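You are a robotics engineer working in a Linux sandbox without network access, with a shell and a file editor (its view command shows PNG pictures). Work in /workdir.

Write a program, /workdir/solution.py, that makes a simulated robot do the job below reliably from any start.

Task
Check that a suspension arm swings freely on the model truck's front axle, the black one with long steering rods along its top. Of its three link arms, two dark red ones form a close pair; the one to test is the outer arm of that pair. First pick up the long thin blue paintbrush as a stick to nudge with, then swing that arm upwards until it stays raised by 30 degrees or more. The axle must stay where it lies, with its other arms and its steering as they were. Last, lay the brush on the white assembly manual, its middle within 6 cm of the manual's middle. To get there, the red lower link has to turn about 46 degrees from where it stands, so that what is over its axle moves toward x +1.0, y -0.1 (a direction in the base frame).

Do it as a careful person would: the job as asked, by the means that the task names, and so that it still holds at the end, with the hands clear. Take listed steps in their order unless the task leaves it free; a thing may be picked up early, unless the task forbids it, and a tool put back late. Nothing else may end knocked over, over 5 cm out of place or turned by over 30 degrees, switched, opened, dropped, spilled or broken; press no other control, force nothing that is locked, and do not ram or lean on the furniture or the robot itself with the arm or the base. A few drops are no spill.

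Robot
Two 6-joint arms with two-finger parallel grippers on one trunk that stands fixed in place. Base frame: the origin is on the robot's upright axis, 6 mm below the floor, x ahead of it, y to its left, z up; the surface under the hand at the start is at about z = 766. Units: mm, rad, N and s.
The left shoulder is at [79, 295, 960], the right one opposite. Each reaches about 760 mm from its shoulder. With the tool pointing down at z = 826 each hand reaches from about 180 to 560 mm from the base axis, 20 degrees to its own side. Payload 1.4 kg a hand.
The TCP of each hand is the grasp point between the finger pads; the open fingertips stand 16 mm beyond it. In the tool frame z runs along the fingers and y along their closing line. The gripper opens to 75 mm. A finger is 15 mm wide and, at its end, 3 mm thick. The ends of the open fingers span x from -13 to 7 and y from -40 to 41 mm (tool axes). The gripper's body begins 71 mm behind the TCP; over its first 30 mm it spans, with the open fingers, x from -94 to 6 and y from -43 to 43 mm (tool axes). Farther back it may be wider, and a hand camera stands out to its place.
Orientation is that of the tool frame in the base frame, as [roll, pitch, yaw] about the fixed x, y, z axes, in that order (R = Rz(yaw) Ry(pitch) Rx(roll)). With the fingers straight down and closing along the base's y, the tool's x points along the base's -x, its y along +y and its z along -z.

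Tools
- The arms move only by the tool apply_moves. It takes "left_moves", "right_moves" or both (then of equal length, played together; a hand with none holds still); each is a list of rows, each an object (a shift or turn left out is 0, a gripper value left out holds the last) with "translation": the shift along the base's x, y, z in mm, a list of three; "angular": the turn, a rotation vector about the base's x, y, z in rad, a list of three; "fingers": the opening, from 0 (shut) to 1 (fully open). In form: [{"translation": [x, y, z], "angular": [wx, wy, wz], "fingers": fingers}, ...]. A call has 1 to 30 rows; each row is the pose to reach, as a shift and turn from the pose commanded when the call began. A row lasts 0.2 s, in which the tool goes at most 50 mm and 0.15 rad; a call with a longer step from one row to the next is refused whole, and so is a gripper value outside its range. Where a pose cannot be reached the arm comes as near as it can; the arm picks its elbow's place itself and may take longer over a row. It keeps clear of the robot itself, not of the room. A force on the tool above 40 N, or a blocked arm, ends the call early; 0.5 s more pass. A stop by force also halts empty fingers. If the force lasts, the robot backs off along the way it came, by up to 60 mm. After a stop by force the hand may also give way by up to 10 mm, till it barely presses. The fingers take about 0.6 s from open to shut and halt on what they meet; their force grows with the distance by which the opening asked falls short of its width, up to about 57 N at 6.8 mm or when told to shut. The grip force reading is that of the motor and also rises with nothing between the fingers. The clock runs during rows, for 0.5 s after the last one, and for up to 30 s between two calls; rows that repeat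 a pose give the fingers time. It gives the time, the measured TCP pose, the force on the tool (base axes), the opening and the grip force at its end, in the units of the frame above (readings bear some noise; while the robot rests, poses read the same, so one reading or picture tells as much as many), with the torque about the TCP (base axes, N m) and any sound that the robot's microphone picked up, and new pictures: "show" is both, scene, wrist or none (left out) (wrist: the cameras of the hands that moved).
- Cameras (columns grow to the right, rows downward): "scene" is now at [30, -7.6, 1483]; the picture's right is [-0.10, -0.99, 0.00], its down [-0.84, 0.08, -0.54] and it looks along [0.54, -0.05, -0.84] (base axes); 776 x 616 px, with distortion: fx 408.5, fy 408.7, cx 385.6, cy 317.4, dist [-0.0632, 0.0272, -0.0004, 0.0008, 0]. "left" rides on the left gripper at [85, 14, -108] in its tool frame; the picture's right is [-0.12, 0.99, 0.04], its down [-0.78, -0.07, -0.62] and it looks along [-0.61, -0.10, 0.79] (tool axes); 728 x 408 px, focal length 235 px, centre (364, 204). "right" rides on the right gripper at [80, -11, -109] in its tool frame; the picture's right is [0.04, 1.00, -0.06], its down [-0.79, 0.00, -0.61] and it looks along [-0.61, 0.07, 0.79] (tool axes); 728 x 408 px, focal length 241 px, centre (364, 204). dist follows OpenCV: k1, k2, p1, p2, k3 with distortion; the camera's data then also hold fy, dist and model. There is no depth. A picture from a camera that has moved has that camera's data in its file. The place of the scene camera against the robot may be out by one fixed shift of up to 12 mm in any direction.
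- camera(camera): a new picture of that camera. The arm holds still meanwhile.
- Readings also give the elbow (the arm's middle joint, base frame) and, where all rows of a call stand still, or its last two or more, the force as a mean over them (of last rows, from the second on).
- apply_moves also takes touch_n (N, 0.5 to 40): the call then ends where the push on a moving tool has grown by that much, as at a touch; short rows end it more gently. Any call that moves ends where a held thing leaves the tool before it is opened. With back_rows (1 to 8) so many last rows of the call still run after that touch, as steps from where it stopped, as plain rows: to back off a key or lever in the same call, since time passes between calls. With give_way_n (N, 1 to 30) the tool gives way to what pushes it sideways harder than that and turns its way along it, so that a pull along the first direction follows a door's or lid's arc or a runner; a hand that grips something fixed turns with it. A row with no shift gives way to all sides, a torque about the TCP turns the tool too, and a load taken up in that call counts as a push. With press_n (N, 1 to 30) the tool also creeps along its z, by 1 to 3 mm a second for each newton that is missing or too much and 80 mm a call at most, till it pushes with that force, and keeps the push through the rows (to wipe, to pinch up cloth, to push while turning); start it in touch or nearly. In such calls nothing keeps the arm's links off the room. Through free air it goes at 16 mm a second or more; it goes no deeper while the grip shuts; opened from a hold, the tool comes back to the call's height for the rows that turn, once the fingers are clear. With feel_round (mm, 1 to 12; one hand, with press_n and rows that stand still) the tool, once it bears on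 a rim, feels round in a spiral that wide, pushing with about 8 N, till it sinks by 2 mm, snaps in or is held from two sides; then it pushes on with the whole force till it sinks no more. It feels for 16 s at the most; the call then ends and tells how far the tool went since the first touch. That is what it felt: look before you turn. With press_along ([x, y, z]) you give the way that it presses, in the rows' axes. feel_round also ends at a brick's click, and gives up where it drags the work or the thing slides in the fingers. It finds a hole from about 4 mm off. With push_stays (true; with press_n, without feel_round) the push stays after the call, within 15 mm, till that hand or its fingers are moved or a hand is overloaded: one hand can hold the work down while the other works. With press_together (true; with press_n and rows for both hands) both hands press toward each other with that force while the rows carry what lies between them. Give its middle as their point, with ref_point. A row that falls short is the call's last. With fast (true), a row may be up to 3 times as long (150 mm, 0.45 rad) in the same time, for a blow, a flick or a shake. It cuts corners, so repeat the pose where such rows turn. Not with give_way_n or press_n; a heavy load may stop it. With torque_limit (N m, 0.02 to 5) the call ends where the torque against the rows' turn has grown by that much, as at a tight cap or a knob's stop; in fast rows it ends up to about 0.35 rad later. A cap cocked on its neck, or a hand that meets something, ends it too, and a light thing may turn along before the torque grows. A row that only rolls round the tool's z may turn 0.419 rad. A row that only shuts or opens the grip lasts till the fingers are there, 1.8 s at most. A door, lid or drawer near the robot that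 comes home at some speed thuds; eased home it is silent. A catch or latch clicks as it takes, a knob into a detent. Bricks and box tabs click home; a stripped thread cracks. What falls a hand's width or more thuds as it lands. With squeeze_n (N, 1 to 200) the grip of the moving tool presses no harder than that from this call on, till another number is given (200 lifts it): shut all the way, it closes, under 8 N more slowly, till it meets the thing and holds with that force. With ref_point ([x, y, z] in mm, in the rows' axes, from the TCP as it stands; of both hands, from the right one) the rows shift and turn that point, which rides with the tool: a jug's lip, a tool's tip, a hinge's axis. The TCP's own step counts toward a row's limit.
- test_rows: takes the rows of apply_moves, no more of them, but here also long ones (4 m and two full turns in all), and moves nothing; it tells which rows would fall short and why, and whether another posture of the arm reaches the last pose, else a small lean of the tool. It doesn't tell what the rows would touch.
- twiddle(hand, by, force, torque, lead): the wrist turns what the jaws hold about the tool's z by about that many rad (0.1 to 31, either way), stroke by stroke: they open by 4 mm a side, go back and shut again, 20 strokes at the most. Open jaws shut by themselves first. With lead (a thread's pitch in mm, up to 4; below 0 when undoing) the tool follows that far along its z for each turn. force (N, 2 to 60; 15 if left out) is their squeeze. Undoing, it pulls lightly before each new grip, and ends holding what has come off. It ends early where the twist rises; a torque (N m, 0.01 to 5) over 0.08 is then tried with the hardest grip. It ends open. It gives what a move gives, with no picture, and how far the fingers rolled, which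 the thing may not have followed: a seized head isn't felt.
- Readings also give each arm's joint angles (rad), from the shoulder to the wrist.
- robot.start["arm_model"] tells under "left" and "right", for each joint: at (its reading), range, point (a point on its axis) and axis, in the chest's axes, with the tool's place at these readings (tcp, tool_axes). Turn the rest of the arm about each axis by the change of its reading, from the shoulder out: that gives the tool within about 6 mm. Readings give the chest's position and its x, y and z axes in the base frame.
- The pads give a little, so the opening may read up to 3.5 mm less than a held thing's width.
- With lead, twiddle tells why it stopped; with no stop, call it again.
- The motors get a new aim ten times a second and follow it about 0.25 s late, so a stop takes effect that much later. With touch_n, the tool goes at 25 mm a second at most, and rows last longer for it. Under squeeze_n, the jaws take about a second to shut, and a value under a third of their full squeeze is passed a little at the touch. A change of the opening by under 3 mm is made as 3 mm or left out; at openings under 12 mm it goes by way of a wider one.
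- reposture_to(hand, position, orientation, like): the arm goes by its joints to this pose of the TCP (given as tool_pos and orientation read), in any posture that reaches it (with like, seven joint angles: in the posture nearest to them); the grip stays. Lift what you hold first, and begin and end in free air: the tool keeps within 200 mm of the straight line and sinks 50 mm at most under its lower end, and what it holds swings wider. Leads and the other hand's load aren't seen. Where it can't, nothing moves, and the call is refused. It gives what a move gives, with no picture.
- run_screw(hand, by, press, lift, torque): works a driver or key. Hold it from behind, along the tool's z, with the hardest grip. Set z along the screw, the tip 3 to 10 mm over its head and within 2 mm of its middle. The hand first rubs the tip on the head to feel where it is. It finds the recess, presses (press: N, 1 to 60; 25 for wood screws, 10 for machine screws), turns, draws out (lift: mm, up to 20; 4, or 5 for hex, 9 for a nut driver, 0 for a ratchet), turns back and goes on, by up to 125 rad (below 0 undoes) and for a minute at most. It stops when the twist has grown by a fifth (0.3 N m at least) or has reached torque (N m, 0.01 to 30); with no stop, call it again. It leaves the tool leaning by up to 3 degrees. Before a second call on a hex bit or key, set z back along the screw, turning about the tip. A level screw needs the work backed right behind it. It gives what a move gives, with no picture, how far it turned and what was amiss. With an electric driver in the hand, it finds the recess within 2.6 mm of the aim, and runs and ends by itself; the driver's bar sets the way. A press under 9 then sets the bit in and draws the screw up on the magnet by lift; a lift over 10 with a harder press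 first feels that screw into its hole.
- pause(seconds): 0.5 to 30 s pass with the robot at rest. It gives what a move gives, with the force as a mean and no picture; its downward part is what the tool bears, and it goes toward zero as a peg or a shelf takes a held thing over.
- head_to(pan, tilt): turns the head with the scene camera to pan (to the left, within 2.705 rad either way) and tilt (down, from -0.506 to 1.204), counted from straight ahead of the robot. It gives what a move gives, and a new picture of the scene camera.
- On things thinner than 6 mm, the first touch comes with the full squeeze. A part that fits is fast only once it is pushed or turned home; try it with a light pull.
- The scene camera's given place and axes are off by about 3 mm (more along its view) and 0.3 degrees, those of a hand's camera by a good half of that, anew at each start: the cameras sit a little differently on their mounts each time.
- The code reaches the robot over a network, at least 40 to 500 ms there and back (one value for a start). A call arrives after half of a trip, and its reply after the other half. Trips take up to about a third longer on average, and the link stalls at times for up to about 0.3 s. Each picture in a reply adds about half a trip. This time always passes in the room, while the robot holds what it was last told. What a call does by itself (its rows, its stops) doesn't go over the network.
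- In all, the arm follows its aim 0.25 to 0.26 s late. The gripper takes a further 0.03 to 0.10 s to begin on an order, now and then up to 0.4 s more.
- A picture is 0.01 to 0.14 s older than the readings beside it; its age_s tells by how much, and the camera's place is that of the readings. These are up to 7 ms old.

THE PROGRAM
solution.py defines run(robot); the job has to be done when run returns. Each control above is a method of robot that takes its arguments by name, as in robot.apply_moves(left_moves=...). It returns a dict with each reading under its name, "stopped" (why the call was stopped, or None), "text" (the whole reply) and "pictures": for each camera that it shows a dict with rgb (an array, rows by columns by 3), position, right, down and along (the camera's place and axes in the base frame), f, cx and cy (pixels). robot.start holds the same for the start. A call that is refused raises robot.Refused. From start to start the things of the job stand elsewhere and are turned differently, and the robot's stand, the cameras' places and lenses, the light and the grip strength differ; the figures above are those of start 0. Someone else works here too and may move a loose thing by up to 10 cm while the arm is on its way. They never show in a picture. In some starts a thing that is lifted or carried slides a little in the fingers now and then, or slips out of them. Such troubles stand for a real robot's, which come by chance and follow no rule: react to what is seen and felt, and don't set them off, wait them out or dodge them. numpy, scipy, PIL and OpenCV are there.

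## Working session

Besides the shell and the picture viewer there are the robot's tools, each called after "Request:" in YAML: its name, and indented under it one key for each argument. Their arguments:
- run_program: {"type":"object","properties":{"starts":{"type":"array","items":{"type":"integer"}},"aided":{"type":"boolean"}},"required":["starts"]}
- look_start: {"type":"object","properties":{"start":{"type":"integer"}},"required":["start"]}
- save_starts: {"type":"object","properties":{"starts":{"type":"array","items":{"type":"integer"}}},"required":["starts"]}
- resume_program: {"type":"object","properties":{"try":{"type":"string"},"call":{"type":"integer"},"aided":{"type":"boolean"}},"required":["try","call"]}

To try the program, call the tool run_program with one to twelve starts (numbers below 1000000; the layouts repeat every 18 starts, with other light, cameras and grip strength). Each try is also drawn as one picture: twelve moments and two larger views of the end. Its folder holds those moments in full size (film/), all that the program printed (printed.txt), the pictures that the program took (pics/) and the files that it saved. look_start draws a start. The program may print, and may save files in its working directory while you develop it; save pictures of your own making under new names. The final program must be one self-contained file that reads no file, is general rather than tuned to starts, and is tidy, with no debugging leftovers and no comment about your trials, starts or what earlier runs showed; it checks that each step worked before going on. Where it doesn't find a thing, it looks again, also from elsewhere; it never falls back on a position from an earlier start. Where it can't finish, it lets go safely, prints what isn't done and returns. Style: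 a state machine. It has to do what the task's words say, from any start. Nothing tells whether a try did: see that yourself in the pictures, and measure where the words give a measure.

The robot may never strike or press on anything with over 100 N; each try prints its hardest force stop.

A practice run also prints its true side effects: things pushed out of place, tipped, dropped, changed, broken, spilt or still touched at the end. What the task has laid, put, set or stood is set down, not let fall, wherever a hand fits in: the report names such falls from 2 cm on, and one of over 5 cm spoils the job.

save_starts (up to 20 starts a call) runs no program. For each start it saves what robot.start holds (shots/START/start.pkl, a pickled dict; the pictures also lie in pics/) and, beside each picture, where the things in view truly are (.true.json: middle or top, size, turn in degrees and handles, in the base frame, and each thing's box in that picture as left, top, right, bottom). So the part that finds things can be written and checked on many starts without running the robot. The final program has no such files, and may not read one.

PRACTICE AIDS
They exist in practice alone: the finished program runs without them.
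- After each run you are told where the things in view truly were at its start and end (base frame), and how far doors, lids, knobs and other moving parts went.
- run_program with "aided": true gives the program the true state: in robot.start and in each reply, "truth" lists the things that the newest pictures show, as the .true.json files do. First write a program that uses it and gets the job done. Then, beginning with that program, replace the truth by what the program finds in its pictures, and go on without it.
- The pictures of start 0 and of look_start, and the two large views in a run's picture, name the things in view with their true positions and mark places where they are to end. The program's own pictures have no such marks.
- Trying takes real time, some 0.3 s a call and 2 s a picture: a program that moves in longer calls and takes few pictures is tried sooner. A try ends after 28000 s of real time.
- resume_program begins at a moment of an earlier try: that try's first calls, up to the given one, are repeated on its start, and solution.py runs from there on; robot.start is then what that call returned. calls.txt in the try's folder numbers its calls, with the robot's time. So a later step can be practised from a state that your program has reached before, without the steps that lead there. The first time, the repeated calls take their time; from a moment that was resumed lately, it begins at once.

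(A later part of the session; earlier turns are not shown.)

```bash
cd /workdir && wc -l src/*.py && cat dev/y_rake.py && cat dev/final.sh dev/mk.sh && cat src/e_arm.py
```

```text
  157 src/a_base.py
  139 src/b_brush.py
  203 src/c_axle.py
   41 src/d_manual.py
  221 src/e_arm.py
  249 src/f_nudge.py
  404 src/g_job.py
   53 src/z_debug.py
 1467 total

def _true_brush():
    B=TRUTH['grease brush']; b=Brush.centred(B['centre'],B['yaw']+180); b.point[2]=B['centre'][2]; return b
def run(robot):
    J=Job(robot); b=_true_brush(); rng=np.random.default_rng(int(b.middle[0]*7+abs(b.middle[1])))
    for x in (192,178,168,161):
        J.tried=[]; J.picks=0
        J.look_round()
        y=rng.uniform(-140,140); skew=rng.uniform(-9,9)
        want=[Brush.centred((222,y),p+skew) for p in rng.permutation([90,270])]
        for attempt in range(4):
            try:
                for g,_ in sorted(carrying_grasps((J.left,J.right)),key=lambda o:o[1]):
                    if g.reaches(J.brush) and g.first_place(want): break
                J.grasp,J.places=g,want
                if J.pick_up()==J.put_down: J.put_down(); break
            except StepFailed as e:
                print('setup',e); J.recover(); J.look_round()
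        J.grasp.arm.look(); b=_true_brush()
        g=replace(raking_grasp((J.grasp.arm,),b.moved_out(x+19-b.middle[0])) or raking_grasp((J.left,J.right),b.moved_out(x+19-b.middle[0])),distance=122); a=g.arm
        J.park(but=a); a.grip(0); a.travel(g.pose(b.moved_out(25),40)); a.table_z=a.touch_down(*g.pose(b.moved_out(25),0))
        try: a.move(g.pose(b.moved_out(25),-1),g.pose(b.moved_out(x+12-b.middle[0]),-1),g.pose(b,2),g.pose(b,30),speed=20,touching=True)
        except StepFailed as e: print('setup',e); J.recover()
        a.look(); J.left.table_z=J.right.table_z=TABLE_GUESS
        b=_true_brush(); print('CASE',x,b.middle,azimuth(b.along))
        state,fails=J.look_round,0
        while state not in (J.put_down,J.raise_link,J.give_up) and fails<3 and J.picks<8:
            try:
                name=state.__name__; state=state()
                if name=='rake_out': J.grasp.arm.look(); b=_true_brush(); print('raked to',b.middle,azimuth(b.along))
            except StepFailed as e: print('FAIL',name,e); fails+=1; state=J.recover
        if state not in (J.put_down,J.raise_link): print('LOST'); J.park(); return
        print('GOT IT'); J.places=places_between_hands(); J.put_down()
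cd /workdir; cat src/a_base.py src/b_brush.py src/c_axle.py src/d_manual.py src/e_arm.py src/f_nudge.py src/g_job.py | python -c "
import sys,re
s=sys.stdin.read()
s=re.sub(r'\n+(# -{20,})',r'\n\n\n\1',s)
open('solution.py','w').write(s.rstrip()+'\n')"
python - <<'PY'
import ast,re,collections
s=open('/workdir/solution.py').read(); t=ast.parse(s)
W=collections.Counter(re.findall(r'[A-Za-z_]\w*',s))
names=set()
for n in ast.walk(t):
    if isinstance(n,(ast.FunctionDef,ast.ClassDef)): names.add(n.name)
    elif isinstance(n,ast.Name) and isinstance(n.ctx,ast.Store): names.add(n.id)
    elif isinstance(n,ast.Attribute) and isinstance(n.ctx,ast.Store): names.add(n.attr)
    elif isinstance(n,ast.alias): names.add(n.asname or n.name)
    elif isinstance(n,ast.arg): names.add(n.arg)
print('used once:',[n for n in names if W[n]<2])
for f in ast.walk(t):
    if isinstance(f,ast.FunctionDef):
        st={n.id for n in ast.walk(f) if isinstance(n,ast.Name) and isinstance(n.ctx,ast.Store)}|{a.arg for a in f.args.args}
        ld={n.id for n in ast.walk(f) if isinstance(n,ast.Name) and isinstance(n.ctx,ast.Load)}
        u=st-ld-{'_','self','cls'}
        if u: print('unused in',f.name,u)
print('lines',s.count('\n'),'long',[i+1 for i,l in enumerate(s.split('\n')) if len(l)>120])
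print([l for l in s.split('\n') if re.search(r'truth|open\(|pickle|trial|debug|earlier',l)])
PY
cd /workdir; cat src/a_base.py src/b_brush.py $(ls src/c_*.py src/d_*.py 2>/dev/null) src/e_arm.py "$@" src/z_debug.py > solution.py

# --------------------------------------------------------------------------- the arms

FULL_OPENING, PICK_OPENING, NARROW_OPENING = 75.0, 36.0, 18.0
FINGERTIP = np.array([[7.0, 0.0, 16.0], [-13.0, 0.0, 16.0]])       # its corners in the tool frame
TABLE_GUESS = 764.0                                                # until the hand has touched the table
FRICTION_LAG = np.array([0.004, 0.013, 0.0, 0.010, 0.005, 0.004, 0.006])   # rad that a joint trails its aim


def in_steps(poses, length, angle):
    """The way from the first pose through the others, in steps of at most this length and angle."""
    result = []
    for (position, axes), (goal, goal_axes) in zip(poses, poses[1:]):
        shift, spin = np.asarray(goal, float) - position, turn_vector(goal_axes @ axes.T)
        count = int(np.ceil(max(np.linalg.norm(shift) / length, np.linalg.norm(spin) / angle, 1.0)))
        result += [(position + shift * part, turn(spin * part) @ axes) for part in np.arange(1, count + 1) / count]
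    return result


class Arm:
    """One arm. It aims each joint ahead by the lag that friction causes, and learns that lag as it moves."""

    def __init__(self, rig, name):
        self.rig, self.name = rig, name
        start = rig.reading
        model = start["arm_model"][name]
        chest = np.array(start["chest position"], float)
        self.home = np.array(model["at"], float)
        self.limits = np.array(model["range"], float)
        self.points = np.array(model["point"], float) + chest
        self.hinges = np.array(model["axis"], float)
        self.home_pose = np.array(model["tcp"], float) + chest, np.array(model["tool_axes"], float).T
        self.base = self.points[0]
        self.mount = Camera(start["pictures"][name]).in_frame(*self.pose)
        self.table_z = TABLE_GUESS
        self.stand_margin = 2.0
        self.forget_aim()

    def forget_aim(self):
        self.aim = self.pose
        self.lead = np.zeros(7)
        self.lag_up, self.lag_down = FRICTION_LAG.copy(), -FRICTION_LAG

    def read(self, what):
        return self.rig.reading[f"{self.name}_{what}"]

    @property
    def position(self):
        return np.array(self.read("tool_pos"), float)

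    @property
    def axes(self):
        return Rotation.from_euler("xyz", self.read("orientation")).as_matrix()

    @property
    def pose(self):
        return self.position, self.axes

    @property
    def opening(self):
        return self.read("grip_width")

    @property
    def holding(self):
        """Whether the fingers stand as far apart as the brush is thick."""
        return 1.2 < self.opening < 13

    def forward(self, joints):
        """The tool's position and axes at these joint angles, and their Jacobian."""
        rotation, shift, hinges, points = np.eye(3), np.zeros(3), [], []
        steps = turn(self.hinges * (joints - self.home)[:, None])
        for hinge, point, step in zip(self.hinges, self.points, steps):
            hinges.append(rotation @ hinge)
            points.append(rotation @ point + shift)
            shift = shift + rotation @ (point - step @ point)
            rotation = rotation @ step
        position = rotation @ self.home_pose[0] + shift
        jacobian = np.hstack([np.cross(hinges, position - points), 200 * np.array(hinges)]).T
        return position, rotation @ self.home_pose[1], jacobian

    def inverse(self, position, axes, joints=None):
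        """The joint angles that come nearest to a pose, and by how much they miss it."""
        if joints is None:
            bearing = np.radians(azimuth(position - self.base)) * np.sign(self.hinges[0, 2])
            joints = np.r_[bearing, self.home[1:6], 0.0]
        for _ in range(40):
            at, at_axes, jacobian = self.forward(joints)
            error = np.r_[position - at, 200 * turn_vector(axes @ at_axes.T)]
            if np.linalg.norm(error) < 0.03:
                break
            step = np.linalg.solve(jacobian.T @ jacobian + 50 * np.eye(7), jacobian.T @ error)
            joints = np.clip(joints + step * min(1.0, 0.5 / np.abs(step).max()), *self.limits.T)
        return joints, float(np.linalg.norm(error))

    def room(self, position, axes):
        """The least room (rad) that a joint has at a pose; below 0 out of reach."""
        joints, miss = self.inverse(position, axes)
        free = np.minimum(joints - self.limits[:, 0], self.limits[:, 1] - joints)
        free[3] = min(free[3], (joints[3] - 0.45) / 2)         # the elbow is not to straighten
        return -1.0 if miss > 1.0 else np.delete(free, 2).min()

    def hull(self, position, axes, opening):
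        """The balls (x, y, z, radius) that the robot keeps off itself: six about the fingers, then the hand's."""
        fingers = (5, opening / 2 + 1, 14, 18), (-3, opening / 2, -13, 28), (0, opening / 2 + 19, -53, 22)
        body = (0, 31, -72, 23), (-80, 7, -71, 53)
        camera = (*(self.mount.position + (15, 0, -10)), 24)
        balls = np.array([(x, side * y, z, radius) for x, y, z, radius in fingers + body for side in (1, -1)] + [camera])
        return np.column_stack([position + balls[:, :3] @ axes.T, balls[:, 3]])

    def stand_gap(self, position, axes, opening):
        """How much nearer to the stand the hand may come than it is at a pose. The fingertips fit under its edge."""
        x, _, z, radius = self.hull(position, axes, opening).T
        below = np.maximum(STAND_BOTTOM - 0.42 * radius - z, 0.0)
        gaps = x - radius + below - STAND_FRONT - self.stand_margin
        return gaps[z - radius < STAND_TOP + self.stand_margin].min(initial=np.inf)

    def off_stand(self, position, axes, opening, gap=0.0):
        """The pose, moved out if it leaves less than this gap to the stand."""
        return position + np.clip(gap - self.stand_gap(position, axes, opening), 0, 60) * heading(0), axes

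    def plan(self, waypoints, speed):
        """The joints' aims that lead through the waypoints, and which way each joint turns last."""
        joints, _ = self.inverse(*self.pose, np.array(self.read("joint angles"), float))
        resting, lead, way, aims = joints, self.lead, np.zeros(7), []
        for pose in in_steps([self.pose, *waypoints], 0.2 * speed, 0.115):
            joints, miss = self.inverse(*pose, joints)
            if miss > 25:
                raise StepFailed(f"the way leads out of the {self.name} arm's reach")
            moving = np.abs(joints - resting) > 0.0015
            way = np.where(moving, np.sign(joints - resting), way)
            resting = np.where(moving, joints, resting)
            lead = np.where(way > 0, self.lag_up, np.where(way < 0, self.lag_down, lead))
            aims.append(np.clip(resting + lead, *0.985 * self.limits.T))
        return aims, way

    def rows(self, poses):
        """The poses as steps from the present aim."""
        return [{"translation": (position - self.aim[0]).tolist(),
                 "angular": turn_vector(axes @ self.aim[1].T).tolist()} for position, axes in poses]

    def send(self, rows, **options):
        reply = self.rig.call("apply_moves", **{f"{self.name}_moves": rows}, **options)
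        if "would meet the robot's body" in reply["text"]:
            self.stand_margin += 2.0
        if reply["stopped"] or "out of reach" in reply["text"]:
            self.forget_aim()
            raise StepFailed(f"the {self.name} arm was stopped: {reply['stopped'] or 'out of reach'}")

    def move(self, *waypoints, speed=180.0, touching=False):
        """Go through the waypoints (position, axes). `touching` says that something may hold the tool back."""
        aims, way = self.plan(waypoints, speed)
        poses = [self.off_stand(*self.forward(joints)[:2], self.opening) for joints in aims + aims[-1:]]
        poses = in_steps([self.aim, *poses], 48.0, 0.145)
        for first in range(0, len(poses), 30):
            part = poses[first:first + 30]
            self.send(self.rows(part))
            self.aim = part[-1]
        self.lead = np.clip(self.inverse(*self.aim, aims[-1])[0] - self.inverse(*self.pose, aims[-1])[0], -0.03, 0.03)
        if touching:
            self.lead = np.clip(self.lead, self.lag_down, self.lag_up)
        elif np.linalg.norm(self.position - waypoints[-1][0]) > 25:
            raise StepFailed(f"the {self.name} arm does not get where it should")
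        else:
            self.lag_up = np.where(way > 0, 0.3 * self.lag_up + 0.7 * self.lead, self.lag_up)
            self.lag_down = np.where(way < 0, 0.3 * self.lag_down + 0.7 * self.lead, self.lag_down)

    def rise(self, by, **options):
        """Move up, and a little away from the stand where the hand is close to it."""
        self.move(self.off_stand(self.position + by * UP, self.axes, self.opening, max(by, 0) / 8), **options)

    def grip(self, opening, squeeze=200.0):
        """Move only the fingers, and wait for them."""
        self.send([{"fingers": opening / FULL_OPENING}] * 4, squeeze_n=squeeze)

    def joint_way(self, start, goal):
        """Poses from one pose to another as the joints turn evenly, so that none runs into its limit."""
        first, last = self.inverse(*start)[0], self.inverse(*goal)[0]
        count = int(np.abs(last - first).max() / 0.33) + 2
        return [self.forward(joints)[:2] for joints in np.linspace(first, last, count)]

    def travel(self, pose):
        """Go to a pose at a height that clears the stand and the things on the table."""
        clear = max(self.table_z + 130, STAND_TOP + 48)
        high = [(at_height(at, max(at[2], clear)), axes) for at, axes in (self.pose, pose)]
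        self.move(*self.joint_way(*high), pose)

    def touch_down(self, position, axes):
        """Lower the hand past a pose till the fingertips bear on what is below, and tell its height."""
        way = [(position, axes)]
        for depth in range(12, 67, 6):
            self.move(*way, (position - depth * UP, axes), speed=40, touching=True)
            way = []
            held_back = self.position[2] - (position[2] - depth)
            if held_back > (3 if self.read("contact_force")[2] > 10 else 7):
                return self.position[2] + (FINGERTIP @ self.axes[2]).min() - abs(self.axes[2, 1]) * self.opening / 2
        raise StepFailed("the fingers do not meet the table")

    def look(self):
        return Camera(self.rig.call("camera", camera=self.name)["pictures"][self.name])


class Rig:
    """The robot with its latest readings."""

    def __init__(self, robot):
        self.robot = robot
        self.reading = robot.start
        self.left, self.right = Arm(self, "left"), Arm(self, "right")

    def call(self, control, **arguments):
        try:
            reply = getattr(self.robot, control)(**arguments)
        except self.robot.Refused as refusal:
            raise StepFailed(f"{control} was refused: {refusal}") from refusal
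        if "left_tool_pos" in reply:
            self.reading = reply
        return reply

    def look(self, pan=0.0, tilt=1.0):
        return Camera(self.call("head_to", pan=pan, tilt=tilt)["pictures"]["scene"])
```

```bash
cd /workdir && cat src/g_job.py
```

```text
# --------------------------------------------------------------------------- taking and carrying the brush

LANE_X = 285.0                 # the middle of the bare strip of table between the robot and the mat
LANE_Y = {"left": (20.0, 260.0), "right": (-260.0, -20.0)}
MAT_X = 420.0                  # beyond this, things stand on the table
LOOK_HEIGHT, HOVER_HEIGHT, CARRY_HEIGHT = 70.0, 28.0, 40.0
RAKE_BEHIND, RAKE_STROKE = 15.0, 65.0          # where fingertips that draw the brush out come down, and how far they go


@dataclass(frozen=True)
class Grasp:
    """How a hand holds the brush: how far from the point, whether the tool's x faces the point, and its tilt."""
    arm: Arm
    distance: float
    faces_point: bool
    lean: float = 0.0
    bank: float = 0.0
    opening: float = PICK_OPENING

    def centred_pose(self, brush, height):
        """The tool's pose over a lying brush, with its lowest fingertip `height` above the table."""
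        axes = tool_axes(azimuth(-brush.along if self.faces_point else brush.along), self.lean, self.bank)
        z = self.arm.table_z + height - (FINGERTIP @ axes[2]).min()
        return at_height(brush.at(self.distance) - axes @ GRIP_POINT, z), axes

    def stand_gap(self, brush, sinking=14.0):
        """The gap to the stand with the fingertips on the table, which may lie lower than it is thought to."""
        position, axes = self.centred_pose(brush, 0)
        return min(self.arm.stand_gap(position - depth * UP, axes, self.opening) for depth in (0, sinking))

    def pose(self, brush, height):
        """The centred pose, or one beside it where the stand is in the way."""
        return self.arm.off_stand(*self.centred_pose(brush, height), self.opening)

    def likeness(self, other):
        """How much two grasps have in common, from 0 to 1."""
        if (self.arm, self.faces_point) != (other.arm, other.faces_point):
            return 0.0
        return np.mean([True, self.distance == other.distance, self.lean == other.lean, self.bank == other.bank])

    @property
    def middle(self):
        """The brush's middle in the tool frame."""
        return GRIP_POINT + slanting(self.lean) * (self.distance - BRUSH_LENGTH / 2) * (1 if self.faces_point else -1)

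    def in_lane(self, position, axes):
        """This pose, shifted so that the brush is over the bare strip, where it can be turned freely."""
        x, y, _ = position + axes @ self.middle
        return position + [LANE_X - x, np.clip(y, *LANE_Y[self.arm.name]) - y, 0.0], axes

    def reaches(self, brush, room=0.08, gap=6.0):
        """Whether the hand gets to the brush and from there to the bare strip, with so much to spare."""
        lane = self.in_lane(*self.pose(brush, CARRY_HEIGHT))
        if self.stand_gap(brush) < gap or self.arm.stand_gap(*lane, self.opening) < 6:
            return False
        return all(self.arm.room(*pose) > room for pose in (self.pose(brush, -12), self.pose(brush, LOOK_HEIGHT), lane))

    def hangs_over_things(self, brush):
        x, _, z, radius = self.arm.hull(*self.pose(brush, 0), self.opening)[8:].T
        return np.any((x + radius / 2 > MAT_X) & (z - radius / 2 < self.arm.table_z + 58))

    def lift(self, brush):
        """Lift the brush off the table, first drawing it out if it lies under the stand's edge."""
        position, axes = self.arm.pose
        out = max(STAND_FRONT + 40 - min(brush.point[0], brush.at(BRUSH_LENGTH)[0]), 0.0)
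        self.arm.move(*[(position + [out, 0.0, z], axes) for z in (10.0, CARRY_HEIGHT)], speed=50, touching=True)

    def carry(self, pose):
        """Carry the brush low over the table to a pose."""
        ends = self.in_lane(*self.arm.pose), self.in_lane(*pose)
        way = [axes for _, axes in self.arm.joint_way(*ends)]
        middles = np.linspace(*[position + axes @ self.middle for position, axes in ends], len(way))
        self.arm.move(*[(middle - axes @ self.middle, axes) for middle, axes in zip(middles, way)], pose, speed=140)

    def first_place(self, places):
        """The first of these places where the brush can be laid, and the grasp rolled about the brush for it."""
        options = itertools.product(range(len(places)), (0, 12, -12, 22, -22, 32, -32))
        for rank, bank in sorted(options, key=lambda option: option[0] + 3 * abs(option[1])):
            grasp = replace(self, bank=bank)
            if grasp.reaches(places[rank]):
                return grasp, places[rank]
        return None


def stick_grasp(arm, brush, **spare):
    """The grasp that leaves as much of the point sticking out as the hand's camera sees, or None."""
    for lean in (20, 14):
        distance = max([52] + [d for d in range(52, 84)
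                               if arm.mount.sees(GRIP_POINT + slanting(lean - PRESS_ANGLE) * (d + 14), 4)])
        grasp = Grasp(arm, distance, True, lean)
        if grasp.reaches(brush, **spare) and not grasp.hangs_over_things(brush):
            return grasp
    return None


def carrying_grasps(arms):
    """All grasps for carrying, each with how awkward it is."""
    for (rank, arm), distance, faces_point, lean, bank in itertools.product(
            enumerate(arms), (118, 100, 140, 80, 160, 62, 182, 45), (True, False), (0, 15, -15, 30, -30), (0, 10, -10)):
        awkward = 0.3 * rank + abs(distance - 118) / 40 + abs(lean) / 20 + abs(bank) / 14
        yield Grasp(arm, distance, faces_point, lean, bank), awkward


def raking_grasp(arms, brush):
    """How shut fingers best get behind a brush that lies close to the stand, or None."""
    behind = brush.moved_out(-RAKE_BEHIND)
    grasps = [Grasp(*choice, opening=0.0) for choice in itertools.product(
        arms, (118, 80, 150, 45, 180), (True, False), (0, 15, -15), (18, -18, 28, -28, 38, -38, 48, -48))]

    def cost(grasp):
        return abs(grasp.distance - 118) / 40 + abs(grasp.lean) / 20 + abs(grasp.bank) / 4 - min(grasp.stand_gap(behind), 0)

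    for grasp in sorted(grasps, key=cost):
        poses = grasp.pose(brush, LOOK_HEIGHT), grasp.pose(behind, -12), grasp.pose(brush.moved_out(RAKE_STROKE), 20)
        if grasp.stand_gap(brush) > -12 and all(grasp.arm.room(*pose) > 0.08 for pose in poses):
            return grasp
    return None


def places_for_stick(arm):
    """Places from which this hand can take the brush as a stick."""
    places = [Brush.centred((LANE_X, y), pointing) for y in (140, 70)
              for pointing in sorted(range(40, 260, 10), key=lambda pointing: abs(pointing - 110))]
    return [place for place in places if stick_grasp(arm, place, room=0.2, gap=20)]


def places_between_hands():
    return [Brush.centred((LANE_X, 10), pointing) for pointing in (100, 260, 280, 80, 130, 230, 310, 50, 180, 0)]


def places_on_manual(arm, manual):
    """Places on the manual, from its very middle and along its length to a little nearer to the arm."""
    nearer = unit(at_height(arm.base - manual.middle, 0))
    options = sorted(itertools.product((0, 15, 30), range(-90, 90, 15)), key=lambda o: o[0] + abs(o[1]) / 4)
    return [Brush.centred(manual.middle + nearer * shift, manual.direction + skew + flip)
            for shift, skew in options for flip in (0, 180)]


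# --------------------------------------------------------------------------- the job

BRUSH_ZONE = (120, 720), (-520, 620)
AXLE_ZONE = (200, 1000), (-400, 700)
MANUAL_ZONE = (330, 680), (-400, 0)
PARKED = {"left": (np.array([270.0, 470.0, 980.0]), tool_axes(205)),
          "right": (np.array([270.0, -470.0, 980.0]), tool_axes(155))}
HEAD_POSES = (0.0, 1.0), (0.3, 0.9), (-0.3, 0.9), (0.0, 0.7)
SEARCH_POSES = (("left", (290, 120, 910), 80), ("right", (290, -120, 910), 280),
                ("left", (380, 330, 930), 180), ("right", (380, -250, 930), 180))
LAID_WELL = 42.0                               # mm; the job allows 60
MOST_FAILURES, MOST_PICKS = 14, 20


class Job:
    """The state machine. Each state is a method that returns the next one, or raises StepFailed."""

    def __init__(self, robot):
        self.rig = Rig(robot)
        self.left, self.right = self.rig.left, self.rig.right
        self.scene = self.axle = self.manual = self.brush = None
        self.raised = 0.0          # the link's angle as last measured
        self.grasp = None          # the grasp in use
        self.tried = []            # the grasps tried since the brush was last lifted
        self.places = None         # where the brush is to be laid; None while it serves as a stick
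        self.laid = False
        self.failures = self.picks = 0

    def run(self):
        state = self.look_round
        while state is not None:
            try:
                state = state()
            except (StepFailed, ValueError) as failure:        # ValueError: a fit to a picture has broken down
                print(f"{state.__name__}: {failure}")
                self.failures += 1
                state = self.recover if self.failures < MOST_FAILURES else self.give_up

    # ---- looking

    def park(self, but=None):
        for arm in (self.left, self.right):
            if arm is not but and np.linalg.norm(arm.position - PARKED[arm.name][0]) > 25:
                arm.travel(PARKED[arm.name])

    def views(self):
        """The latest picture of the scene, then others from elsewhere."""
        yield self.scene
        for head in HEAD_POSES[1:]:
            yield self.rig.look(*head)
        for name, position, direction in SEARCH_POSES:
            arm = getattr(self, name)
            arm.grip(NARROW_OPENING)
            arm.travel((np.array(position, float), tool_axes(direction)))
            camera = arm.look()
            self.park()
            yield camera

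    def search(self, what, find, height, zone):
        for camera in self.views():
            found = find(camera, (self.left.table_z + self.right.table_z) / 2 + height, *zone)
            if found is not None:
                return found
        raise StepFailed(f"the {what} is nowhere to be seen")

    def look_closely(self, ground):
        """The brush as the working hand sees it, if it lies at this height."""
        seen = find_brush(self.grasp.arm.look(), ground + BRUSH_RADIUS, *BRUSH_ZONE, self.brush)
        if seen is None:
            raise StepFailed("the hand's camera does not find the brush")
        return seen

    def crowding(self, distance):
        """How much of the fingers' room beside the brush, so far from its point, other things take up."""
        beside = np.r_[-30:-10:3, 12:31:3]
        points = grid(self.brush.at(distance), self.brush.along, np.arange(-18, 19, 3),
                      np.cross(UP, self.brush.along), beside)
        return float(cluttered(self.scene, self.axle, points).mean())

    # ---- states

    def look_round(self):
        self.park()
        self.scene = self.rig.look(*HEAD_POSES[0])
        self.brush = self.search("brush", find_brush, BRUSH_RADIUS, BRUSH_ZONE)
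        self.laid = False
        if self.raised < RAISED_ENOUGH:
            self.axle = self.search("axle", functools.partial(find_axle, raised=self.raised), 0.0, AXLE_ZONE)
            return self.choose_grasp
        self.manual = self.search("manual", find_manual, BRUSH_RADIUS, MANUAL_ZONE)
        self.laid = flat_distance(self.brush.middle, self.manual.middle) < LAID_WELL
        return self.check_link if self.laid else self.choose_grasp

    def choose_grasp(self):
        """Take the brush as a stick, or else by the soundest grasp that brings it to where it is needed next."""
        self.picks += 1
        if self.picks > MOST_PICKS:
            return self.give_up
        if self.raised < RAISED_ENOUGH:
            self.grasp, self.places = stick_grasp(self.left, self.brush), None
            if self.grasp and self.tried.count(self.grasp) < 2 and self.crowding(self.grasp.distance) < 0.02:
                return self.pick_up
            ready = places_for_stick(self.left)
            places = {self.left: ready, self.right: ready + places_between_hands()}
        else:
            places = {self.right: places_on_manual(self.right, self.manual) + places_between_hands(),
                      self.left: places_between_hands()}
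        crowding = functools.cache(self.crowding)

        def cost(option):
            grasp, awkward = option
            cramped = np.clip(1 - grasp.stand_gap(self.brush, 30) / 14, 0, 1)
            return awkward + cramped + 12 * crowding(grasp.distance) + sum(map(grasp.likeness, self.tried))

        for grasp, _ in sorted(carrying_grasps(places), key=cost):
            if (grasp.reaches(self.brush, gap=0.0) and not grasp.hangs_over_things(self.brush)
                    and grasp.first_place(places[grasp.arm])):
                self.grasp, self.places = grasp, places[grasp.arm]
                return self.pick_up
        self.grasp = raking_grasp(places, self.brush) if self.brush.middle[0] < LANE_X - RAKE_STROKE else None
        if self.grasp is None:
            raise StepFailed("neither hand reaches the brush")
        return self.rake_out

    def rake_out(self):
        """Draw the brush away from the stand with the shut fingertips, so that there is room to grasp it."""
        grasp, arm = self.grasp, self.grasp.arm
        self.park(but=arm)
        arm.grip(0)
        arm.travel(grasp.pose(self.brush, LOOK_HEIGHT))
        arm.table_z = arm.touch_down(*grasp.pose(self.look_closely(arm.table_z).moved_out(35), 0))
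        self.brush = self.look_closely(arm.table_z)
        stroke = (35, 20), (-RAKE_BEHIND, 18), (-RAKE_BEHIND, -3), (RAKE_STROKE, 0), (RAKE_STROKE - 10, 20)
        arm.move(*[grasp.pose(self.brush.moved_out(out), height) for out, height in stroke], speed=30, touching=True)
        return self.look_round

    def pick_up(self):
        arm = self.grasp.arm
        self.tried.append(self.grasp)
        self.park(but=arm)
        if not self.straddle():
            return self.choose_grasp
        arm.grip(0)
        if arm.holding:
            self.grasp.lift(self.brush)
        if not arm.holding:
            arm.grip(NARROW_OPENING)
            raise StepFailed("the fingers have not caught the brush")
        self.tried.clear()
        return self.raise_link if self.places is None else self.put_down

    def straddle(self):
        """Bring the open fingers down on both sides of the brush, looking again at each height.

        False if the brush turns out to lie where this grasp does not reach.
        """
        grasp, arm = self.grasp, self.grasp.arm
        heights = [LOOK_HEIGHT, HOVER_HEIGHT + (20 if self.crowding(grasp.distance) > 0.1 else 0), 0.0]
        level, ground = 0, arm.table_z
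        arm.grip(grasp.opening)
        arm.travel(grasp.pose(self.brush, LOOK_HEIGHT))
        for _ in range(12):
            seen = self.look_closely(ground)
            same_way_round, self.brush = seen.along @ self.brush.along > 0, seen
            if not (same_way_round and grasp.reaches(seen, room=0.0, gap=-3.0)):
                return False
            position, axes = grasp.pose(seen, heights[level])
            miss = np.abs(np.array([seen.along, np.cross(UP, seen.along)]) @ (position - arm.position))
            skew = np.degrees(np.linalg.norm(turn_vector(axes @ arm.axes.T)))
            near = miss[0] < (6 if self.places is None else 12) and miss[1] < grasp.opening / 5 and skew < 8
            if level == 2 and near:
                arm.table_z = ground
                arm.rise(-8, touching=True)
                return True
            if level == 1 and near:
                level, ground = 2, arm.touch_down(*grasp.pose(seen, 0))
            else:
                if level == 2:
                    arm.rise(heights[1], speed=80, touching=True)
                level = 0 if miss.max() > 30 else 1
                arm.move(grasp.pose(seen, heights[level]), speed=100)
        raise StepFailed("the fingers do not come to stand beside the brush")

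    def raise_link(self):
        nudge = Nudge(self.left, replace(self.axle, raised=self.raised), self.grasp.lean)
        if not any(nudge.face(*way) for way in ways_in(self.scene, self.axle, nudge.stick_out)):
            raise StepFailed("the left hand does not reach the link")
        self.grasp.carry(nudge.lookout())
        self.raised = nudge.survey()
        if self.raised < RAISED_ENOUGH:
            try:
                nudge.attempt()
            except StepFailed as failure:
                print(f"raise_link: {failure}")
            self.grasp, self.raised = replace(self.grasp, distance=nudge.stick_out, lean=nudge.slant), nudge.raised
            self.raised = nudge.survey()
        if self.raised < RAISED_ENOUGH:
            raise StepFailed("the link is not raised enough")
        self.places = places_between_hands()
        return self.put_down

    def put_down(self):
        found = self.grasp.first_place(self.places)
        if found is None:
            raise StepFailed("there is no place within reach to lay the brush")
        grasp, place = found
        grasp.carry(grasp.pose(place, CARRY_HEIGHT))
        if not grasp.arm.holding:
            raise StepFailed("the brush has slipped out of the fingers")
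        grasp.arm.touch_down(*grasp.pose(place, 4))
        self.let_go(grasp.arm)
        return self.look_round

    @staticmethod
    def let_go(arm):
        """Ease off the table, open the fingers and rise."""
        arm.rise(1.0, touching=True)
        arm.grip(24)
        arm.rise(60, speed=80)

    def check_link(self):
        view = AxleView(self.left, replace(self.axle, raised=self.raised))
        self.left.grip(FULL_OPENING)
        self.left.travel(view.lookout())
        self.raised = view.survey()
        self.park()
        if self.raised < RAISED_ENOUGH - 2:
            return self.look_round
        print(f"Done: the arm stays raised by {self.raised:.0f} degrees, and the brush lies "
              f"{flat_distance(self.brush.middle, self.manual.middle):.0f} mm from the manual's middle.")
        return None

    def recover(self):
        """Lay down what is held, bring the hands up, and start afresh from what is seen."""
        for arm in (self.left, self.right):
            if arm.position[2] < arm.table_z + 50:
                arm.rise(arm.table_z + 55 - arm.position[2], speed=60, touching=True)
        if self.grasp is not None and self.grasp.arm.holding:
            self.places = places_between_hands()
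            return self.put_down
        return self.look_round

    def give_up(self):
        """Set down what is held on the bare strip and bring the hands clear, even if a move is stopped."""
        steps = [self.park]
        if self.grasp is not None and self.grasp.arm.holding:
            arm = self.grasp.arm
            position, axes = self.grasp.in_lane(arm.position, tool_axes(azimuth(arm.axes[:, 0]), self.grasp.lean))
            steps = [lambda: arm.move((position, axes), speed=80),
                     lambda: arm.touch_down(at_height(position, arm.table_z + 25), axes),
                     lambda: self.let_go(arm), self.park]
        for step in steps:
            try:
                step()
            except StepFailed as failure:
                print(f"give_up: {failure}")
        if self.raised < RAISED_ENOUGH:
            print("Not done: the outer red arm is not raised by 30 degrees.")
        if not self.laid:
            print("Not done: the brush does not lie on the manual.")
        return None


def run(robot):
    Job(robot).run()
```

```bash
cd /workdir && grep -n "def touch_down" -A14 dev/src_v1/e_arm.py; grep -n "touch_down" src/*.py dev/src_v1/*.py; cat src/a_base.py; cat src/z_debug.py; cat dev/sum.py
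```

```text
177:    def touch_down(self, position, axes):
178-        """Lower the hand past a pose till the fingertips bear on what is below, and tell its height."""
179-        for depth in range(12, 67, 6):
180-            self.move((position - depth * UP, axes), speed=40, touching=True)
181-            held_back = self.position[2] - (position[2] - depth)
182-            if held_back > (3 if self.read("contact_force")[2] > 10 else 7):
183-                return self.position[2] + (FINGERTIP @ self.axes[2]).min()
184-        raise StepFailed("the fingers do not meet the table")
185-
186-    def look(self):
187-        return Camera(self.rig.call("camera", camera=self.name)["pictures"][self.name])
188-
189-
190-class Rig:
191-    """The robot with its latest readings."""
src/e_arm.py:187:    def touch_down(self, position, axes):
src/g_job.py:270:        arm.table_z = arm.touch_down(*grasp.pose(self.look_closely(arm.table_z).moved_out(35), 0))
src/g_job.py:315:                level, ground = 2, arm.touch_down(*grasp.pose(seen, 0))
src/g_job.py:349:        grasp.arm.touch_down(*grasp.pose(place, 4))
src/g_job.py:389:                     lambda: arm.touch_down(at_height(position, arm.table_z + 25), axes),
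dev/src_v1/e_arm.py:177:    def touch_down(self, position, axes):
dev/src_v1/g_job.py:274:                level, ground = 2, arm.touch_down(*grasp.pose(seen, 0))
dev/src_v1/g_job.py:308:        grasp.arm.touch_down(*grasp.pose(place, 4))
dev/src_v1/g_job.py:348:                     lambda: arm.touch_down(at_height(position, arm.table_z + 25), axes),
"""Raise the outer red link of the front axle with the paintbrush, then lay the brush on the manual.

The left hand takes the brush near its point, slides the point under the link and lifts it, guided by the
hand's camera. It lays the brush down between the arms, and the right hand takes it on to the manual.
A brush that lies badly for the hand that needs it is first laid down better. `Job` is the state machine.
Lengths are in mm.
"""

import copy
import functools
import itertools
from dataclasses import dataclass, replace

import cv2
import numpy as np
from scipy import ndimage
from scipy.optimize import least_squares
from scipy.spatial.transform import Rotation

UP = np.array([0.0, 0.0, 1.0])
STAND_FRONT, STAND_BOTTOM, STAND_TOP = 150.0, 801.0, 852.0         # the robot's slab that its arms stand on


class StepFailed(Exception):
    """A step did not do what it should have."""


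# --------------------------------------------------------------------------- geometry

def turn(vector):
    return Rotation.from_rotvec(vector).as_matrix()


def turn_vector(matrix):
    return Rotation.from_matrix(matrix).as_rotvec()


def unit(vector):
    return np.asarray(vector, float) / np.linalg.norm(vector)


def heading(degrees):
    return np.array([np.cos(np.radians(degrees)), np.sin(np.radians(degrees)), 0.0])


def slanting(degrees):
    """The tool's x, turned toward its z."""
    return heading(degrees)[[0, 2, 1]]


def azimuth(vector):
    return float(np.degrees(np.arctan2(vector[1], vector[0])))


def at_height(point, z):
    return np.array([point[0], point[1], z], float)


def flat_distance(a, b):
    return float(np.hypot(a[0] - b[0], a[1] - b[1]))


def tool_axes(direction, lean=0.0, bank=0.0):
    """Fingers down and the tool's x toward `direction`; they lean toward x and bank toward y (degrees)."""
    x = heading(direction)
    y = np.cross(-UP, x)
    return turn(-x * np.radians(bank)) @ turn(y * np.radians(lean)) @ np.column_stack([x, y, -UP])


class Camera:
    """A picture with the place and the lens of the camera that took it."""

    def __init__(self, picture):
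        self.rgb = np.asarray(picture["rgb"], np.float32)
        self.position = np.array(picture["position"], float)
        self.axes = np.column_stack([picture["right"], picture["down"], picture["along"]]).astype(float)
        self.focal = np.array([picture["f"], picture.get("fy", picture["f"])], float)
        self.centre = np.array([picture["cx"], picture["cy"]], float) - 0.5
        self.dist = np.array(picture.get("dist", np.zeros(5)), float)

    def in_frame(self, origin, axes):
        """The same picture, with the camera's place told in another frame."""
        other = copy.copy(self)
        other.position = axes.T @ (self.position - origin)
        other.axes = axes.T @ self.axes
        return other

    def project(self, points):
        local = (np.asarray(points, float) - self.position) @ self.axes
        depth = np.maximum(local[..., 2], 1e-3)
        x, y = np.clip(local[..., 0] / depth, -9, 9), np.clip(local[..., 1] / depth, -9, 9)
        k1, k2, p1, p2, k3 = self.dist
        r2 = np.minimum(x * x + y * y, 3.0)
        radial = 1 + r2 * (k1 + r2 * (k2 + r2 * k3))
        bent = np.stack([x * radial + 2 * p1 * x * y + p2 * (r2 + 2 * x * x),
                         y * radial + 2 * p2 * x * y + p1 * (r2 + 2 * y * y)], axis=-1)
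        return bent * self.focal + self.centre

    def ray(self, pixel):
        bent = (np.asarray(pixel, float) - self.centre) / self.focal
        x, y = cv2.undistortPoints(bent.reshape(1, 1, 2), np.eye(3), self.dist).ravel()
        return self.axes @ unit([x, y, 1.0])

    def sees(self, points, margin=0.0):
        pixels = self.project(points)
        size = np.array(self.rgb.shape[1::-1]) - 1
        return np.all((pixels >= margin) & (pixels <= size - margin), axis=-1)

    def sample(self, points, image=None):
        """The picture's values at a two-dimensional grid of points in space."""
        pixels = self.project(points).astype(np.float32)
        return cv2.remap(self.rgb if image is None else image, pixels[..., 0], pixels[..., 1],
                         cv2.INTER_LINEAR, borderMode=cv2.BORDER_REPLICATE)


def grid(origin, first, first_steps, second, second_steps):
    """Points of a plane: rows run along `first`, columns along `second`."""
    return (np.asarray(origin, float) + np.multiply.outer(first_steps, first)[:, None]
            + np.multiply.outer(second_steps, second)[None])


def level_grid(x_range, y_range, z, step):
    return grid((0, 0, z), heading(0), np.arange(*x_range, step), heading(90), np.arange(*y_range, step))


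def ridges(image, rows, columns):
    """What stands out above its surroundings and is too narrow to hold a patch of this size."""
    return cv2.morphologyEx(image, cv2.MORPH_TOPHAT, np.ones((rows, columns), np.uint8))


def blobs(mask, least):
    """The rows and columns of each connected patch of at least `least` pixels."""
    count, labels, stats, _ = cv2.connectedComponentsWithStats(mask.astype(np.uint8))
    for label in range(1, count):
        left, top, width, height, area = stats[label]
        if area >= least:
            rows, columns = np.nonzero(labels[top:top + height, left:left + width] == label)
            yield rows + top, columns + left


def main_axis(points, weights=None):
    """The middle, the direction, the length and the breadth of a cloud of points."""
    middle = np.average(points, axis=0, weights=weights)
    spread, axes = np.linalg.eigh(np.cov(points.T, aweights=weights))
    along = (points - middle) @ axes[:, -1]
    middle = middle + axes[:, -1] * (along.max() + along.min()) / 2
    return middle, axes[:, -1], float(np.ptp(along)), float(np.sqrt(12 * max(spread[-2], 0.0)))


def longest_run(flags, gap):
    """First and last index of the longest stretch of true flags, bridging `gap` false ones."""
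    index = np.flatnonzero(flags)
    if not len(index):
        return None
    run = max(np.split(index, np.flatnonzero(np.diff(index) > gap + 1) + 1), key=len)
    return run[0], run[-1]


# ---- development hooks
import pickle as _pk
np.set_printoptions(precision=1,suppress=True,linewidth=200)
_LOG=[]; TRUTH={}; _OUT=open('out.txt','w')
def print(*a): _OUT.write(' '.join(str(x) for x in a)+'\n'); _OUT.flush()
def _note(control,args,rep):
    _LOG.append((control,args,rep))
    for t in rep.get('truth') or []: TRUTH[t['name']]=t
_call=Rig.call; _init=Rig.__init__; _move=Arm.move
def _c(s,control,**a):
    r=_call(s,control,**a); _note(control,a,r)
    if 'out of reach' in r['text']: print('   TEXT',[l for l in r['text'].split('\n') if 'reach' in l])
    if r.get('pictures'): print('   #%d pic'%(len(_LOG)-1),*r['pictures'])
    return r
def _i(s,robot):
    for n in ('left','right'):
        if n not in robot.start['pictures']: robot.start['pictures'][n]=robot.camera(camera=n)['pictures'][n]
    _note('start',{},robot.start); _init(s,robot)
def _tr():
    B=TRUTH.get('grease brush'); L=TRUTH.get('red lower link')
    return '' if not B else 'B %s yaw %s z %s L %s %s %s'%(B['centre'],B['yaw'],B['foot_top_z'],L['now'],L['pivot'],L['axis'][0])
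def _m(s,*w,**k):
    try: _move(s,*w,**k)
    finally: print('   #%d'%(len(_LOG)-1),s.name[0],'t',s.rig.reading['t'],'at',s.position,'err',s.position-w[-1][0],np.degrees(turn_vector(s.axes@w[-1][1].T)),'F',s.read('contact_force'),'w',s.read('grip_width'),s.read('grip_force'),_tr())
Rig.call=_c; Rig.__init__=_i; Arm.move=_m
_run=run
def run(robot):
    try: _run(robot)
    finally: _pk.dump(_LOG,open('log.pkl','wb'))
def _truetip():
    B=TRUTH.get('grease brush'); K=TRUTH.get('red lower link')
    if not B: return ''
    true=Axle(np.array(K['pivot'])-HINGE,turn(-UP*np.arcsin(K['axis'][0])))
    sl=np.arcsin((B['foot_top_z'][1]-B['foot_top_z'][0]-3)/225)
    return 'TRUE tip %s slope %.0f raised %.1f'%(true.local(B['centre']-112.5*(heading(B['yaw'])*np.cos(sl)+UP*np.sin(sl))),np.degrees(sl),K['now']+.8)
def _wrap(name):
    f=getattr(Nudge,name)
    def g(s,*a,**k):
        try: return f(s,*a,**k)
        finally: print(name,'tip',s.point,'slope %.0f raised %.1f out %.1f'%(s.slope,s.raised,s.stick_out),_truetip())
    setattr(Nudge,name,g)
if 'Nudge' in globals(): _wrap('observe'); _wrap('survey')

def _state(name):
    f=getattr(Job,name)
    @functools.wraps(f)
    def g(s,*a,**k):
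        G=s.grasp
        print('STATE',name,*([G.arm.name,'d%.0f'%G.distance,G.faces_point,'lean %.0f'%G.lean,G.bank,'op%d'%G.opening,'stick' if s.places is None else '','brush',s.brush.middle,'%.0f'%azimuth(s.brush.along)] if name in('pick_up','rake_out') else []))
        return f(s,*a,**k)
    setattr(Job,name,g)
for _n in 'look_round rake_out pick_up raise_link put_down check_link recover give_up'.split(): _state(_n)
import sys,glob,re
for d in sorted(glob.glob(f'/workdir/runs/{sys.argv[1]}*'),key=lambda d:int(d.split('start')[1])):
    L=open(d+'/out.txt').read().split('\n'); print('==',d[14:])
    for l in L:
        if l.startswith(('STATE pick','STATE rake')): print('  ',l[6:])
        elif l.startswith(('observe','survey')):
            if len(sys.argv)>2: print('     ',re.sub(' +',' ',l))
        elif l and not l.startswith(('   #','STATE')): print('  !',l[:170])
```

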